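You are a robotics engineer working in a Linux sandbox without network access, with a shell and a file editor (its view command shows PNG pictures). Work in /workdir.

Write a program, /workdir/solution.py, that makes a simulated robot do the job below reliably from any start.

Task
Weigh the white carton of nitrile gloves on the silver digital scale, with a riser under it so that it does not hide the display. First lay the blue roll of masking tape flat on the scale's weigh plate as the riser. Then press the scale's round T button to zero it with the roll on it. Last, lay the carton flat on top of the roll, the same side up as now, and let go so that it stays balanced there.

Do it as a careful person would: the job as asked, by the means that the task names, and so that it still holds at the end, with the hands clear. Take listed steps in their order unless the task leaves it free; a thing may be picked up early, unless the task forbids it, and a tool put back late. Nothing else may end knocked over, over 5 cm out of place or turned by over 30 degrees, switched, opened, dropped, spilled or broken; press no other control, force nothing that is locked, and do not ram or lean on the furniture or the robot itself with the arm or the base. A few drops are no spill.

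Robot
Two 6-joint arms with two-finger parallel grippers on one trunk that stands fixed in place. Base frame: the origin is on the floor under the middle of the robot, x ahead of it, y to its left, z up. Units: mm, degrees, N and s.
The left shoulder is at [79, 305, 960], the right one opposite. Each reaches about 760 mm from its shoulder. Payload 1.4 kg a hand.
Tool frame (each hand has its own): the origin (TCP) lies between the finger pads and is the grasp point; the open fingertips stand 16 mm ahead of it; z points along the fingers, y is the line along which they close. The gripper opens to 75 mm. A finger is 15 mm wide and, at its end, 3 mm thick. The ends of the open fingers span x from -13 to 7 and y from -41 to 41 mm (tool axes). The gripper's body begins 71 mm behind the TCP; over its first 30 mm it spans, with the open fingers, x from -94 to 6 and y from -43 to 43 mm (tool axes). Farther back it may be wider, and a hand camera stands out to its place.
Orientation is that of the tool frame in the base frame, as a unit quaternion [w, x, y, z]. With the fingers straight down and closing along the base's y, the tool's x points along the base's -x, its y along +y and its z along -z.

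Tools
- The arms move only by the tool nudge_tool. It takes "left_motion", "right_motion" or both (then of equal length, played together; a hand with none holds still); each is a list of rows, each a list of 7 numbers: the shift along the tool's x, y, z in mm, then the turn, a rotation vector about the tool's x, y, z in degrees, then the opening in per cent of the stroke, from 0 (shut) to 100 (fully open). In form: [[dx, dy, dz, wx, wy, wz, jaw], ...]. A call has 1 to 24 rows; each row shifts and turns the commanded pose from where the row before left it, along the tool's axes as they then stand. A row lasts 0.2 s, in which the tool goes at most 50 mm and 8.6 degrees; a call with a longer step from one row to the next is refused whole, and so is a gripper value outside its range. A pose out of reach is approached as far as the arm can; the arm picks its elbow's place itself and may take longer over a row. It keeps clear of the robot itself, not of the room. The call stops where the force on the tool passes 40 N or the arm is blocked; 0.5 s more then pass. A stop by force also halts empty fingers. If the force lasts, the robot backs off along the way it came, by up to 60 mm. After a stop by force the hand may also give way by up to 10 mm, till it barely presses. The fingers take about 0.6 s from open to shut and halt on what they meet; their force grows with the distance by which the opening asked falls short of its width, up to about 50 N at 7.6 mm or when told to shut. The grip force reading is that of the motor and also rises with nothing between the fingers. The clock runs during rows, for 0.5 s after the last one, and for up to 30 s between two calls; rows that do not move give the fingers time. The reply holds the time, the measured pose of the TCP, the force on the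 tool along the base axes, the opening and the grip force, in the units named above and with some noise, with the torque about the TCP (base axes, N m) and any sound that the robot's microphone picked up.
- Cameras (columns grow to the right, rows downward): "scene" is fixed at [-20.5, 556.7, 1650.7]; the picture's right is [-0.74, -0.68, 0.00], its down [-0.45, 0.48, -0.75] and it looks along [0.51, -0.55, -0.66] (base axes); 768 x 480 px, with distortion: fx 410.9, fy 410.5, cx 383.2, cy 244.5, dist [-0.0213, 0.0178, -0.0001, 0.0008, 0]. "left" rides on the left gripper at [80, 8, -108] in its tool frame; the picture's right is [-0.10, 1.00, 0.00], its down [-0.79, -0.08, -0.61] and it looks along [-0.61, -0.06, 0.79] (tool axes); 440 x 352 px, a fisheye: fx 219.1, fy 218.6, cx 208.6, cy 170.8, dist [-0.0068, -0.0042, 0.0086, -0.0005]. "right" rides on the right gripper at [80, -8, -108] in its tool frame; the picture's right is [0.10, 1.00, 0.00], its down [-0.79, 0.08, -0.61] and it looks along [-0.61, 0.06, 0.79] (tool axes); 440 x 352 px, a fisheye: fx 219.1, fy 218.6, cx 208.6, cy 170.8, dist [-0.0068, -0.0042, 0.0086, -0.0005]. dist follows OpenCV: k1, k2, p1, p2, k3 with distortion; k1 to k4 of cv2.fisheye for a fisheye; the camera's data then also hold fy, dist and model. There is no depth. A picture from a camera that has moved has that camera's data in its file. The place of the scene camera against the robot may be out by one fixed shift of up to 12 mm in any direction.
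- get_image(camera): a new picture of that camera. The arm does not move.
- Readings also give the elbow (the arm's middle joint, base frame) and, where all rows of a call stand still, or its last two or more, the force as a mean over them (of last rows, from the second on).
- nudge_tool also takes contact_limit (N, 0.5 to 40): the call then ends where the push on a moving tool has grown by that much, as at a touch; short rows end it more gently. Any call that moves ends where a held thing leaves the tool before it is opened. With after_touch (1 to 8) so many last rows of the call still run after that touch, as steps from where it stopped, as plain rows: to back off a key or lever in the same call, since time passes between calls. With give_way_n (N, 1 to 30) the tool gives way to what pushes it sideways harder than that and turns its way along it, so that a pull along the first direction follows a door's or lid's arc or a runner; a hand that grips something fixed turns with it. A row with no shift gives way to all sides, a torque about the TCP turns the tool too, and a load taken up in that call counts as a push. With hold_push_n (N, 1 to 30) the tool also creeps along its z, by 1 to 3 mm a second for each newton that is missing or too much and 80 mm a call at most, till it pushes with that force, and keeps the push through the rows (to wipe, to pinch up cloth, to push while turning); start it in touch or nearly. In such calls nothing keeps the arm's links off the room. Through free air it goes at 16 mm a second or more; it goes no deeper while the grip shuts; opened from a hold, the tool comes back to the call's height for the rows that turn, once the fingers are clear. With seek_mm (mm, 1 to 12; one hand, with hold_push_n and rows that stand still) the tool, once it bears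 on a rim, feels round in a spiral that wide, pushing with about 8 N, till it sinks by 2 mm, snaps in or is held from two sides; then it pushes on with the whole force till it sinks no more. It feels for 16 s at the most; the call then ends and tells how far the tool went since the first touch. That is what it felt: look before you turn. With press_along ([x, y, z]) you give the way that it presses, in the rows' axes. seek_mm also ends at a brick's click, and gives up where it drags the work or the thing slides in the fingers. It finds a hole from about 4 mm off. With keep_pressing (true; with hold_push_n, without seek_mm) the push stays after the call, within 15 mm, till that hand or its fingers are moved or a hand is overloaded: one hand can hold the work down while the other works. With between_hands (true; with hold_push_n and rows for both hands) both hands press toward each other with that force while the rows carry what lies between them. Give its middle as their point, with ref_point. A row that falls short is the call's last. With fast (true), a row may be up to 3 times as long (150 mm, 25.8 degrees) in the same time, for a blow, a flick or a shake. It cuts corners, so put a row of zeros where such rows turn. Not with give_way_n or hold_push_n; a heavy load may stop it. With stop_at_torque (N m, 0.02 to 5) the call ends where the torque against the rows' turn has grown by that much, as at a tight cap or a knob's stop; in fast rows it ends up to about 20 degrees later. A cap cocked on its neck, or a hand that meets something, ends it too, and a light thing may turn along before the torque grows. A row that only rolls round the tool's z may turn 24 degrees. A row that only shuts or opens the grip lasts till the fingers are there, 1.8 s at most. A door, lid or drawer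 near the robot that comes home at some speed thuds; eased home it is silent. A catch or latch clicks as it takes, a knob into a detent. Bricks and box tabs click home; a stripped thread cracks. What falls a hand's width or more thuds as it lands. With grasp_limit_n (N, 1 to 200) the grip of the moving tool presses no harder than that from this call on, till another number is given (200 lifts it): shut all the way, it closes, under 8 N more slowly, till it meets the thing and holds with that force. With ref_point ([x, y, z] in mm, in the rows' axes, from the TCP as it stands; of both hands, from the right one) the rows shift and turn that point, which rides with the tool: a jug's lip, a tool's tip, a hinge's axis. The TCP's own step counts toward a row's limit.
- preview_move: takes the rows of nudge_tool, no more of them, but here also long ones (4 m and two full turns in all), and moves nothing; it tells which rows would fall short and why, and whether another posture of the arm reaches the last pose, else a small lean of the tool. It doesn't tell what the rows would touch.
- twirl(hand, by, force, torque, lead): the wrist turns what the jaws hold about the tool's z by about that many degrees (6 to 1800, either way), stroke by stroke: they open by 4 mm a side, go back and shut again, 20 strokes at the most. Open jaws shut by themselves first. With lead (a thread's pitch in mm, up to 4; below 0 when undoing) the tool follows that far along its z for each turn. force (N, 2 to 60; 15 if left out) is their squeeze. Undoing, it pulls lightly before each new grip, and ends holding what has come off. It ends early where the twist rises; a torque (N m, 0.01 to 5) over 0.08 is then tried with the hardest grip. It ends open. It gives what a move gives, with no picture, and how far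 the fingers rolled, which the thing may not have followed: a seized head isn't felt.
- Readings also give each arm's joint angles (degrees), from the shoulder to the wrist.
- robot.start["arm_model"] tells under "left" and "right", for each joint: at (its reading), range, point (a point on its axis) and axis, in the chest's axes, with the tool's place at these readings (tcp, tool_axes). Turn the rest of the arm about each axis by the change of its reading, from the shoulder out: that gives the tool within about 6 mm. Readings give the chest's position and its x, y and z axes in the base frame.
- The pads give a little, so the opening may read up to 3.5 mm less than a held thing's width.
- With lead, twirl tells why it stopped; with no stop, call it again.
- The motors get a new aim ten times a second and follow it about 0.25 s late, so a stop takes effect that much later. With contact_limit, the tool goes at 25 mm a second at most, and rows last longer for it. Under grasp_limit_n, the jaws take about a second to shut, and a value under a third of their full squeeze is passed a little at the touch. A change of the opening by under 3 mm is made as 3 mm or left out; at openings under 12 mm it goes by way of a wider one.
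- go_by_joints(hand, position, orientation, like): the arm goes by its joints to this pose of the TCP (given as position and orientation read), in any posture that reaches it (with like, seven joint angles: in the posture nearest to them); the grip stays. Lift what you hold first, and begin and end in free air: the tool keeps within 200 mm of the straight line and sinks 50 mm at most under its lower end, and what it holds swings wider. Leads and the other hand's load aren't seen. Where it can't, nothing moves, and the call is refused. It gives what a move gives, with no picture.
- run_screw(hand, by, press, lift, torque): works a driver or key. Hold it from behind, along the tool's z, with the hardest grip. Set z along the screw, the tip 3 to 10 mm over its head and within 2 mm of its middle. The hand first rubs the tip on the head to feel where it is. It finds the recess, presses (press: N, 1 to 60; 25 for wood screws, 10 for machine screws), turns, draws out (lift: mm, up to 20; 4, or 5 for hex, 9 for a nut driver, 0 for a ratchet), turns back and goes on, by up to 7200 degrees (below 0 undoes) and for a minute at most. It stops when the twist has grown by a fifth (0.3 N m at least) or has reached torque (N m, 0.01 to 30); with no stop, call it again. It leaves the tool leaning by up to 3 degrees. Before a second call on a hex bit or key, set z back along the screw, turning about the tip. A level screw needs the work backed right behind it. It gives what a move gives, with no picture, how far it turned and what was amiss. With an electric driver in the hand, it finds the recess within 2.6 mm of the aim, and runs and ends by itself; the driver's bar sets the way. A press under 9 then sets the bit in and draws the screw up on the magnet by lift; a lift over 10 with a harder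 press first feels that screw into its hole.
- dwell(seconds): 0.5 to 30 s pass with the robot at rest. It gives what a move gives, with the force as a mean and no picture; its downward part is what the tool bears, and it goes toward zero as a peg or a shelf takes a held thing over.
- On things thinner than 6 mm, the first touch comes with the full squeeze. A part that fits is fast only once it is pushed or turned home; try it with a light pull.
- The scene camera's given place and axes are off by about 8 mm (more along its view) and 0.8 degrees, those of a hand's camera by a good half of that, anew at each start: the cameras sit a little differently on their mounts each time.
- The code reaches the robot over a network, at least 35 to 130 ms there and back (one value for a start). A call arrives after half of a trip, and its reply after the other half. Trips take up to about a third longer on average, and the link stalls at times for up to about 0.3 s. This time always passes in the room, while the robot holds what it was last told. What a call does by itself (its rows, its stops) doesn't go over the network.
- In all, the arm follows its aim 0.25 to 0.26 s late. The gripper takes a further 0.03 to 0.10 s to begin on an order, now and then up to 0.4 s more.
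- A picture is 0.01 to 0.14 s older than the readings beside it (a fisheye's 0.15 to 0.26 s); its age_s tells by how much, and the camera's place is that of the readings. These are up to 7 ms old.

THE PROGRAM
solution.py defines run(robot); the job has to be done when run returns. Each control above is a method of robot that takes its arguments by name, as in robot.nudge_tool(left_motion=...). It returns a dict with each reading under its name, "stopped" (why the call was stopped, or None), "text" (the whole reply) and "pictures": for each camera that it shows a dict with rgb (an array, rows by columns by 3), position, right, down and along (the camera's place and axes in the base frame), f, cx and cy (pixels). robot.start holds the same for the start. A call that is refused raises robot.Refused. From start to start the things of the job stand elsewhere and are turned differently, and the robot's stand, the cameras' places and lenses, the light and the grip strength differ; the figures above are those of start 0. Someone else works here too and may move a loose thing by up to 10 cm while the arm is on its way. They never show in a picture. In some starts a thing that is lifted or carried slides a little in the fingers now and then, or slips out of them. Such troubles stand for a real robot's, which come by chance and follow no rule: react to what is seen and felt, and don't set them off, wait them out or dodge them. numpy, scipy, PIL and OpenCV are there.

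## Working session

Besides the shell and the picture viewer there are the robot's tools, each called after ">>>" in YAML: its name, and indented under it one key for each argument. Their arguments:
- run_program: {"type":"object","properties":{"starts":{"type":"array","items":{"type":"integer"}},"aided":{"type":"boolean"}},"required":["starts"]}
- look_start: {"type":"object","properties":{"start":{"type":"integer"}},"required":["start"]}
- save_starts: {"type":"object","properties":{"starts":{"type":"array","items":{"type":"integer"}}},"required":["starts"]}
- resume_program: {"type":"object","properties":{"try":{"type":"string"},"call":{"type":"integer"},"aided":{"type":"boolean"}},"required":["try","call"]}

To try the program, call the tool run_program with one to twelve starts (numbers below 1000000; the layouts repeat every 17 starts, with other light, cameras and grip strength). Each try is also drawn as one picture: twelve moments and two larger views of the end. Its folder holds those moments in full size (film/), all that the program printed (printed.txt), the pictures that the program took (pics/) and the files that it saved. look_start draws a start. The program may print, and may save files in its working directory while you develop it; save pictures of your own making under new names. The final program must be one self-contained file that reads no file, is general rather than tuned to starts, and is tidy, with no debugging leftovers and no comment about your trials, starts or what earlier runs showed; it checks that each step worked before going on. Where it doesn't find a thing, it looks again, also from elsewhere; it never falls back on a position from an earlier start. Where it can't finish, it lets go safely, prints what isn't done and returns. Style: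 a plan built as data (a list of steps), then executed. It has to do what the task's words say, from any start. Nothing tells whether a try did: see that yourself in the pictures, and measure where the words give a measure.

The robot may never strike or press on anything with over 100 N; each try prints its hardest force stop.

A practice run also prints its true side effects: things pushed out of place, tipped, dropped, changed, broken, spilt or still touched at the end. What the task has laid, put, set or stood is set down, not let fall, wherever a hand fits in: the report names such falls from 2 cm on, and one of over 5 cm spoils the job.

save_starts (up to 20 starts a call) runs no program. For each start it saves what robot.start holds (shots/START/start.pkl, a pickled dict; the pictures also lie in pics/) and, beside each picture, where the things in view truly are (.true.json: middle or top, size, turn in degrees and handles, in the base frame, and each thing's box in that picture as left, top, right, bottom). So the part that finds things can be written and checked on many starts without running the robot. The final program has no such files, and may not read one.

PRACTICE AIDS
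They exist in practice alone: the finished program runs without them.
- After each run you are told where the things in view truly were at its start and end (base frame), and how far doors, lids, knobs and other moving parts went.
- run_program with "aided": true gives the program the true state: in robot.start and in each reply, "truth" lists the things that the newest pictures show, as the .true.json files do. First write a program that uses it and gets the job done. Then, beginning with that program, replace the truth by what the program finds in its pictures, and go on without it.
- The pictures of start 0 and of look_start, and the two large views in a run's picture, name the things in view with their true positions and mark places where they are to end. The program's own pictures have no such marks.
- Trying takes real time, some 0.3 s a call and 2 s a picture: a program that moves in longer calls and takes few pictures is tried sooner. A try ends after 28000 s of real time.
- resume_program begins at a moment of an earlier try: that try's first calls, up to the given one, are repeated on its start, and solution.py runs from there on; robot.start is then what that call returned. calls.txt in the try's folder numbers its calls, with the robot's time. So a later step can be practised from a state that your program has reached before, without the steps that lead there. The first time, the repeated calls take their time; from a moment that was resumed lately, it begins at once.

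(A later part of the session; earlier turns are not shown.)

```bash
cd /workdir/dev; cat p4_scale.py p5_carton.py | cut -c1-200; cat trace.py guard.py mock.py vt.py sv.py
```

```text
# ---------------------------------------------------------------- finding and reading the scale

def oblong(middle, half, spacing, corner=0.0):
    """The four sides of a rectangle without their corners, anticlockwise from the near one."""
    corners = np.array([[-1, 1, 0], [-1, -1, 0], [1, -1, 0], [1, 1, 0], [-1, 1, 0]]) * [*half, 0] + middle
    return [polyline([a + corner * unit(b - a), b - corner * unit(b - a)], spacing)
            for a, b in zip(corners, corners[1:])]


SCALE_SIDES = oblong(SCALE_MIDDLE, SCALE_HALF, 7, SCALE_CORNER)
SCALE_RIM = [np.vstack(SCALE_SIDES) + np.repeat([[-d, 0, 0], [0, -d, 0], [d, 0, 0], [0, d, 0]],
                                                [len(side) for side in SCALE_SIDES], axis=0) for d in (-6, 6)]
SCALE_BARE = polyline([[-104, -72, 0], [-80, -72, 0], [-80, 45, 0], [-108, 45, 0], [-108, 68, 0]], 8)
DISPLAY_WINDOW = np.vstack(oblong(DISPLAY, DISPLAY_HALF - 4, 4))
DISPLAY_FRAME = np.vstack([polyline([side[0], side[-1]], np.ptp(side, axis=0).max() / 5)
                           for side in oblong(DISPLAY, DISPLAY_HALF + 6, 1, 6)])
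DISPLAY_DIGITS = polyline([DISPLAY - [0, 24, 0], DISPLAY + [0, 24, 0]], 1.5)


def scale_edges(view, pose):
    edges = [Edge(view.light, side, 0.08, signed=False) for side in SCALE_SIDES]
    edges += [Edge(view.green, side, 0.012) for side in oblong(DISPLAY, DISPLAY_HALF, 3, 2)]
    return edges + [Edge(view.light, arc(BUTTON, BUTTON_RADIUS, 0, 345, 24)[::-1], 0.2)]


def scale_likeness(view, button, turns):
    """For each turn about the button, how much the picture looks like the scale's face, from 0 to 1."""
    def values(image, points):
        found, seen = view.sample(image, button + (points - BUTTON) @ turns.transpose(0, 2, 1))
        return np.ma.array(found, mask=~seen)

    def cue(amount, full):
        return np.clip(np.ma.filled(amount, 0) / full, 0, 1)

    dark = values(view.light, arc(BUTTON, 15, 0, 315, 8)).min(axis=1) - values(
        view.light, arc(BUTTON, 6, 0, 315, 8)).mean(axis=1)
    frame = values(view.green, DISPLAY_FRAME).reshape(len(turns), 4, -1).mean(axis=2)
    green = values(view.green, DISPLAY_WINDOW).mean(axis=1) - frame.max(axis=1)
    line = values(view.light, DISPLAY_DIGITS)
    digits = np.minimum(line[:, :14].max(axis=1), line[:, -14:].max(axis=1)) - line[:, 8:-8].min(axis=1)
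    inside, outside = (values(view.light, points) for points in SCALE_RIM)
    rim = np.minimum(np.abs(inside - outside), 0.15).sum(axis=1) / np.maximum(outside.count(axis=1), 50)
    rough = np.minimum(np.abs(np.diff(values(view.light, SCALE_BARE))), 0.15).filled(0.06).mean(axis=1)
    face = (cue(green, 0.015) + 0.5 * cue(digits, 0.15) + cue(rim, 0.13)) / 2.5
    return cue(dark, 0.2) * face * cue(0.1 - rough, 0.075)


def fit_scale(view, guess):
    reach = view.span(guess(BUTTON), 7)
    found = fit_edges(view, guess, level_doubt(view, guess.p, 6), scale_edges, narrowing(reach))
    found.quality *= scale_likeness(view, found.pose(BUTTON), found.pose.R[None])[0]
    return found


def find_scale(view, expected, half):
    """The scale within `half` of its expected pose, or None."""
    cell = 2.0
    frame = level(expected(BUTTON))
    light, seen = view.rectify(view.light, frame, vec(*half) + 20, cell)
    soft = blur(light, 1.2, seen)
    around = np.min([np.roll(soft, np.round(p[:2]).astype(int), (0, 1))
                     for p in arc(0 * UP, 16 / cell, 0, 330, 12)], axis=0)
    darkness = (around - blur(light, 2.5, seen)) * cv2.erode(seen, np.ones((11, 11)))
    guesses = []
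    for button, _ in peaks(darkness, frame, cell, 20, 12):
        spread = min(0.22, view.height_doubt(button) / abs(view.pose.p[2] - PLATE))
        tries = [(yaw, 1 + spread * k) for yaw in range(-45, 46, 3) for k in (0, -0.6, 0.6, -1.2, 1.2)]
        likeness = scale_likeness(view, button, np.array([size * rot_z(yaw) for yaw, size in tries]))
        yaw, size = tries[np.argmax(likeness)]
        button = view.pose.p + (button - view.pose.p) / size
        guesses.append((likeness.max(), level(button - rot_z(yaw) @ BUTTON, yaw)))
    guesses = [guess for _, guess in sorted(guesses, key=lambda g: -g[0])[:3]]
    found = [fit_scale(view, guess) for guess in (expected, *guesses)]
    return max((s for s in found if s.quality > 0.3), key=lambda s: s.quality, default=None)


def lit_width(view, scale):
    """How wide the writing on the display is, or None if it is not all in sight."""
    cell = 0.75
    light, seen = view.rectify(view.light, scale @ level(DISPLAY), DISPLAY_HALF - [4, 2.5], cell)
    if not seen.all():
        return None
    dark = blur(light, 1.0)
    dark = np.percentile(dark, 85) - dark.min(axis=1)
    inked = np.flatnonzero(dark > 0.45 * dark.max())
    TRACE("display", light, dark.max())
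    return cell * np.ptp(inked) if dark.max() > 0.12 else None


# ---------------------------------------------------------------- finding the carton by its print

# The lettering on the carton, drawn in dots from no ink to full ink.
PRODUCT = """
            ..                .
           .##.              ##+ .++                    ..    .++
.#+    +#.  ++   ..          +#. .##                 .+####+  .##
+##+   ##.      .##.          .  .##                +#######. .##
+###+  ##.  ++ .####+ .++++. .+. .##   .+##+       .##+.  .+  .##   .+##+  .++   .++  ++#+.   .+##+.
+####+.##.  ## .####+ .####+ +#+ .##  .#####+      +##.       .##  +###### .##.  ##. ######. .###++
+########.  ##  .##.  .###.  +#+ .##  ##+  ##+     +##    ..  .##  ##+ .##+ +#+ .## +##  +#+++##+.
+##+#####.  ##  .##.  .##.   +#+ .##..###++##+     +##    +#+ .## .##.  +## .##.+#+ +##++##+..####+
+##..####.  ##. .##.  .##.   +#+ .##..###++++.     .##.   +#+ .## .##.  +#+  #####  +##....   ..+##+
+##  .###.  ##. .##+  .##.   +#+ .##. +##....       +##+.+##+ .##  ##+.+##+  +###+  .##+...  ..++##+
+##   .##.  ##.  +###..##.   +#+ .##. .######       .+######. .##  .#####+    ###.   +#####. +####+.
.+.    .+   .+   .+++  ++.   .+.  ++    .+++.         .++++.   ++    +++.     .+.     ..+..   ....
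"""
BRAND = """
                                         .+.
.+   ++                           .#.    .#+
.#+ .#+  ..     ..    .           .#.     .
 +#+#+  +###. .###+ .###+  +####. .#..## .#.
  ###. +#+.##.+#..   ..+#. +#++#+ .#+##. .#.
  +#+  +#  +#..###. .++##+ +#  ## .###+  .#.
  .#.  +#. +#. ..##.+#.+#+ +#  ## .####. .#.
  .#.  .####+ +###+ +#+##+ +#  ## .#..## .#.
   .     ...   ...   ..... ..  ..  .  ... ..
"""


@dataclass
class Face:
    """A printed face: its frame on the carton (x along the text, y up the text), words and stripes."""
    frame: Pose
    half: tuple
    words: list
    stripes: list

    def ink(self, cell):
        x, y = grid(self.half, cell)
        ink = np.zeros_like(x)
        for art, middle, pitch in self.words:
            lines = art.strip("\n").split("\n")
            width = max(map(len, lines))
            dots = np.array([[" .+#".index(c) / 3 for c in line.ljust(width)] for line in lines])
            ink += ndimage.map_coordinates(dots, [(middle - y) / pitch + (len(lines) - 1) / 2,
                                                  x / pitch + (width - 1) / 2], order=1, mode="grid-constant")
        for low, high in self.stripes:
            ink += np.clip(np.minimum(y - low, high - y) / (cell / 2) + 0.5, 0, 1)
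        return halved(ink)


SIDE = Face(Pose(vec(-CARTON_HALF[0], 0, 0), np.array([[0, 0, -1], [-1, 0, 0], [0, 1, 0.0]])), (102, 30),
            [(PRODUCT, -1.75, 1.75), (BRAND, 18.4, 1.75)], [(-33, -25.3), (30, 32)])
TOP = Face(level([0, 0, CARTON_HALF[2]], -90), (102, 27), [(PRODUCT, -2, 1.7)], [])


def detail(image, seen, sigma):
    return (blur(image, sigma, seen) - blur(image, 4 * sigma, seen)) * seen


def search_print(view, face, guess, half, cell):
    """Slide the print over the plane of the face; the best agreement and the carton's pose there."""
    ink = face.ink(cell)
    ink = detail(-ink, np.ones_like(ink), 3 / cell)
    frame = guess @ face.frame
    image, seen = view.rectify(view.red, frame, vec(*half) + face.half, cell)
    image = detail(image, seen, 3 / cell)

    def slide(a, b):
        return np.maximum(cv2.matchTemplate(a, b, cv2.TM_CCORR), 1e-6)

    share = slide(seen, ink ** 2) / np.sum(ink ** 2)
    energy = slide(image ** 2, np.ones_like(ink)) + 4 * ink.size
    score = slide(image, ink) / np.sqrt(energy * np.sum(ink ** 2) * np.maximum(share, 0.5))
    place, value = (peaks(score, frame, cell, 1, 4 * cell) or [(frame.p, 0.0)])[0]
    return value, guess.shifted(place - frame.p)


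def fit_print(view, face, guess, doubt):
    """Move the carton's pose, within `doubt`, till the print agrees with the picture."""
    twist, prior = np.zeros(6), np.diag(1 / np.square(doubt))
    pixel = 1 / view.span(guess(face.frame.p), 1)
    for sigma in np.geomspace(4, max(1.2, 0.7 * pixel), 3):
        cell = min(sigma, 3.0)
        ink = face.ink(cell)
        for _ in range(4):
            seen = view.rectify(view.red, twisted(guess, twist) @ face.frame, face.half, cell)[1]
            wanted = unit(detail(-ink, seen, sigma / cell).ravel() + 1e-9)

            def mismatch(t):
                image = view.rectify(view.red, twisted(guess, t) @ face.frame, face.half, cell)[0]
                return unit(detail(image, seen, sigma / cell).ravel() + 1e-9) - wanted

            miss, slope = jacobian(mismatch, twist)
            weighted = slope.T * 300 / sigma
            information = weighted @ slope + prior
            twist = twist - np.linalg.solve(information, weighted @ miss + prior @ twist)
    quality = (1 - miss @ miss / 2) * min(1.0, seen.mean() / 0.22)
    return Sighting(twisted(guess, twist), np.linalg.inv(information), float(quality))


def find_carton(view, face, guess, half, depths=(0,), yaws=(0,), rolls=(0,)):
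    """The carton, with that face within `half` of the guess in its own plane, or None."""
    normal = guess.R @ face.frame.R[:, 2]
    tries = [guess.turned(rot_z(yaw) @ rot(normal * roll), guess.p).shifted(normal * depth)
             for depth in depths for yaw in yaws for roll in rolls]
    cell = 3.0 if max(half) > 100 else 2.0
    hits = sorted((search_print(view, face, pose, half, cell) for pose in tries), key=lambda hit: -hit[0])
    for value, pose in hits[:3]:
        if value > 0.25:
            tilt = max(view.doubt[1], *rolls)
            found = fit_print(view, face, pose, vec(40, 40, view.height_doubt(pose.p), tilt, tilt, 8))
            TRACE("print", value, found.quality)
            if found.quality > 0.7:
                return found
    return None


import pickle as _pickle
_LOG = []
_ROBOT = [None]
def TRACE(kind, *a):
    f = lambda v, n=1: np.round(np.asarray(v, float), n).tolist()
    if kind == "move":
        arm, goal, stopped = a; p = arm.pose
        print(f" t{arm.readings['t']:.0f} {arm.hand[0]} ->", f(goal.p, 0), "err", f(p.p - goal.p), f(rotvec(p.R @ goal.R.T)), "sl%.0f" % arm.slack(goal), "F", f(arm.reading("contact_force"), 0), "w", arm.opening, stopped or "", "SHORT" if any("reach" in k for k in arm.readings) else "")
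        for k in [k for k in arm.readings if "reach" in k]: del arm.readings[k]
        for k in [k for k in arm.readings if "sound" in k or "microph" in k or "hear" in k]: print("   SOUND", k, arm.readings.pop(k))
    elif kind == "grip": print(" grip", a[0].jaw, a[0].opening, a[0].reading("finger_force"))
    elif kind == "look":
        arm, picture, view = a
        _LOG.append(dict(hand=arm.hand, picture=picture, pose=(view.pose.p, view.pose.R), doubt=view.doubt, clear=view.clear > .5, tool=(arm.pose.p, arm.pose.R), opening=arm.opening, t=arm.readings["t"]))
        print(f"  look #{len(_LOG) - 1}")
    elif kind == "snap": a[0].look()
    elif kind == "learn": print("   learn miss", f(a[2]), "off", f(a[0].offsets))
    elif kind == "found": print("   found", a[0], *((f(a[1].pose.p), f(rotvec(a[1].pose.R)), "q%.2f" % a[1].quality) if a[1] else ("NONE",)))
    elif kind == "held":
        job, s = a
        if s:
            was = job.arm.pose @ job.held
            print("   held", job.holding, f(s.pose.p), "moved", f(s.pose.p - was.p), f(rotvec(s.pose.R @ was.R.T)), "q%.2f" % s.quality, "w", job.arm.opening)
        else: print("   held NONE w", job.arm.opening)
    elif kind == "display": pass
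    elif kind == "print":
        if a[1] < .9: print("   print", f(a, 2))
    else: print("  ", kind, *[f(x, 2) if isinstance(x, (np.ndarray, float)) else x for x in a])

_plain_run = run
def run(robot):
    try: _plain_run(robot)
    finally: _pickle.dump(_LOG, open("views.pkl", "wb"))


import os as _os, threading as _threading, signal as _signal
_inner_run = run
def run(robot):
    def _late(*a): raise TimeoutError('watchdog')
    try:
        _signal.signal(_signal.SIGALRM, _late); _signal.alarm(480)
    except Exception as e: print('no alarm', e)
    t = _threading.Timer(520, lambda: _os._exit(3)); t.daemon = True; t.start()
    try: _inner_run(robot)
    finally:
        t.cancel()
        try: _signal.alarm(0)
        except Exception: pass
"""Dry run: ideal arms, start pictures only. Catches crashes and endless loops."""
import sys,pickle,json,copy,importlib.util,os,time
sys.path.insert(0,'/workdir/dev')
from p1_geom import *
class Refused(Exception): pass
class Mock:
    Refused=Refused
    def __init__(s,n):
        s.start=pickle.load(open(f'/workdir/shots/{n}/start.pkl','rb'));s.calls=0
        s.start['truth']=json.load(open(f'/workdir/shots/{n}/pics/000_scene.true.json'))['things']
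        s.st={k:v for k,v in s.start.items() if k not in('pictures','arm_model')};s.k={h:Kinematics(s.start,h) for h in('left','right')}
    def nudge_tool(s,left_motion=None,right_motion=None,**kw):
        s.calls+=1
        for h,rows in(('left',left_motion),('right',right_motion)):
            if rows is None: continue
            assert 1<=len(rows)<=24;json.dumps(rows)
            q=s.st[h+'_orientation'];P=Pose(vec(*s.st[h+'_position']),Rotation.from_quat([*q[1:],q[0]]).as_matrix());worst=99
            for r in rows:
                assert np.linalg.norm(r[:3])<=50 and np.linalg.norm(r[3:6])<=8.6 and 0<=r[6]<=100,r
                P=P@Pose(vec(*r[:3]),rot(r[3:6]));worst=min(worst,s.k[h].inverse(P)[1])
            if worst<0: print('MOCK: out of reach',h,P.p.round(),round(worst,1))
            q=Rotation.from_matrix(P.R).as_quat();s.st[h+'_position']=list(P.p);s.st[h+'_orientation']=[q[3],*q[:3]];s.st[h+'_gripper_width']=rows[-1][6]*.75
            s.st[h+'_joint angles']=list(np.insert(s.k[h].inverse(P)[0],2,0));s.st['t']+=.5+.2*len(rows)
        return dict(s.st,pictures={})
    def go_by_joints(s,hand,position,orientation,like=None):
        json.dumps([position,orientation,like]);s.calls+=1
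        s.st[hand+'_position']=list(position);s.st[hand+'_orientation']=list(orientation);s.st['t']+=1
        return dict(s.st,pictures={})
    def dwell(s,seconds): return dict(s.st,pictures={})
    def get_image(s,camera): s.calls+=1;return dict(stopped=None,text='',pictures={camera:s.start['pictures'][camera]},truth=s.start['truth'])
if __name__=='__main__':
    os.chdir('/tmp')
    for n in sys.argv[1:]:
        sp=importlib.util.spec_from_file_location('sol','/workdir/solution.py');m=importlib.util.module_from_spec(sp);sys.modules['sol']=m;sp.loader.exec_module(m)
        r=Mock(int(n));t=time.time();m.run(r);print('MOCK done',n,r.calls,'calls %.1fs'%(time.time()-t))
"""vision test helpers"""
import pickle,glob,sys,time
src=''.join(open(f).read() for f in sorted(glob.glob('/workdir/dev/p[1-7]_*.py')))
exec(compile(src,'parts','exec'))
from mont import mont
from kin import load,truth
def logs(pat):
    out=[]
    for f in sorted(glob.glob(f'/workdir/runs/{pat}/log.pkl')):
        for r in pickle.load(open(f,'rb')): r['run']=f.split('/')[-2];out.append(r)
    return out
def hand_of(r):
    h=r['cam'];st=r['state'];o=st[h+'_orientation'];return Pose(vec(*st[h+'_position']),Rotation.from_quat([*o[1:],o[0]]).as_matrix())
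def view_of(r,mask=True):
    pic=r['pictures'][r['cam']]
    if r['cam']=='scene': return View(pic,camera_pose(pic),(18,1))
    v=View(pic,camera_pose(pic),(12,3.5));H=hand_of(r);w=r['state'][r['cam']+'_gripper_width']
    if mask:
        for side in(-1,1): v.hide(H(finger(np.vstack([FINGER_BACK,FINGER_PAD,[[7,0,16],[7,0,-65]]]),side,w)),7)
        v.clear[245:]=0
    return v
def tr(r): return {t['name']:t for t in r['truth']}
def scenes():
    return [dict(cam='scene',run=str(s),tag='start',pictures=load(s)['pictures'],truth=list(truth(s).values())) for s in range(57)]
def overlay(r,v,lines,k=2):
    im=cv2.resize(r['pictures'][r['cam']]['rgb'],None,fx=k,fy=k,interpolation=cv2.INTER_CUBIC)
    for L in lines:
        for u in (v.project(L)+.5)*k-.5: cv2.circle(im,tuple(int(x) for x in np.round(np.clip(u,-999,9999))),1,(255,0,0),-1)
    cv2.putText(im,r['run']+' '+r['tag'],(5,20),0,.6,(255,255,0),2)
    return im
def TRACE(*a): pass
def looks(run):
    return pickle.load(open(glob.glob(f'/workdir/runs/{run}*/views.pkl')[0],'rb'))
def view_at(L):
    v=View(L['picture'],Pose(*L['pose']),L['doubt']);v.clear=np.float32(L['clear']);return v
def shown(L,lines=(),k=2,tag='',flip=True,g=0.8):
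    v=view_at(L);im=(255*(np.asarray(L['picture']['rgb'])/255.)**g).astype('uint8')
    im=cv2.resize(im,None,fx=k,fy=k,interpolation=cv2.INTER_CUBIC)
    for P in lines:
        for u in (v.project(P)+.5)*k-.5: cv2.circle(im,tuple(int(x) for x in np.round(np.clip(u,-999,9999))),1,(255,0,0),-1)
    if flip: im=np.ascontiguousarray(im[::-1,::-1])
    cv2.putText(im,tag,(5,20),0,.6,(255,255,0),2)
    return im
"""sv.py run cols k idx... : show hand looks (turned upright)"""
from vt import *
Ls=looks(sys.argv[1]);k=float(sys.argv[3])
mont([shown(Ls[int(i)],k=k,tag='#'+i) for i in sys.argv[4:]],'/workdir/pics/z.png',int(sys.argv[2]))
```

```bash
cd /workdir/dev; ls /workdir/runs
```

```text
002_start0
003_start2
004_start14
004_start16
004_start3
004_start4
004_start6
004_start8
007_start11
008_start16
009_start16
010_start0
010_start1
010_start5
011_start1
012_start1
013_start1
014_start1
015_start1
016_start0
016_start1
016_start5
017_start0
017_start5
018_start1
```

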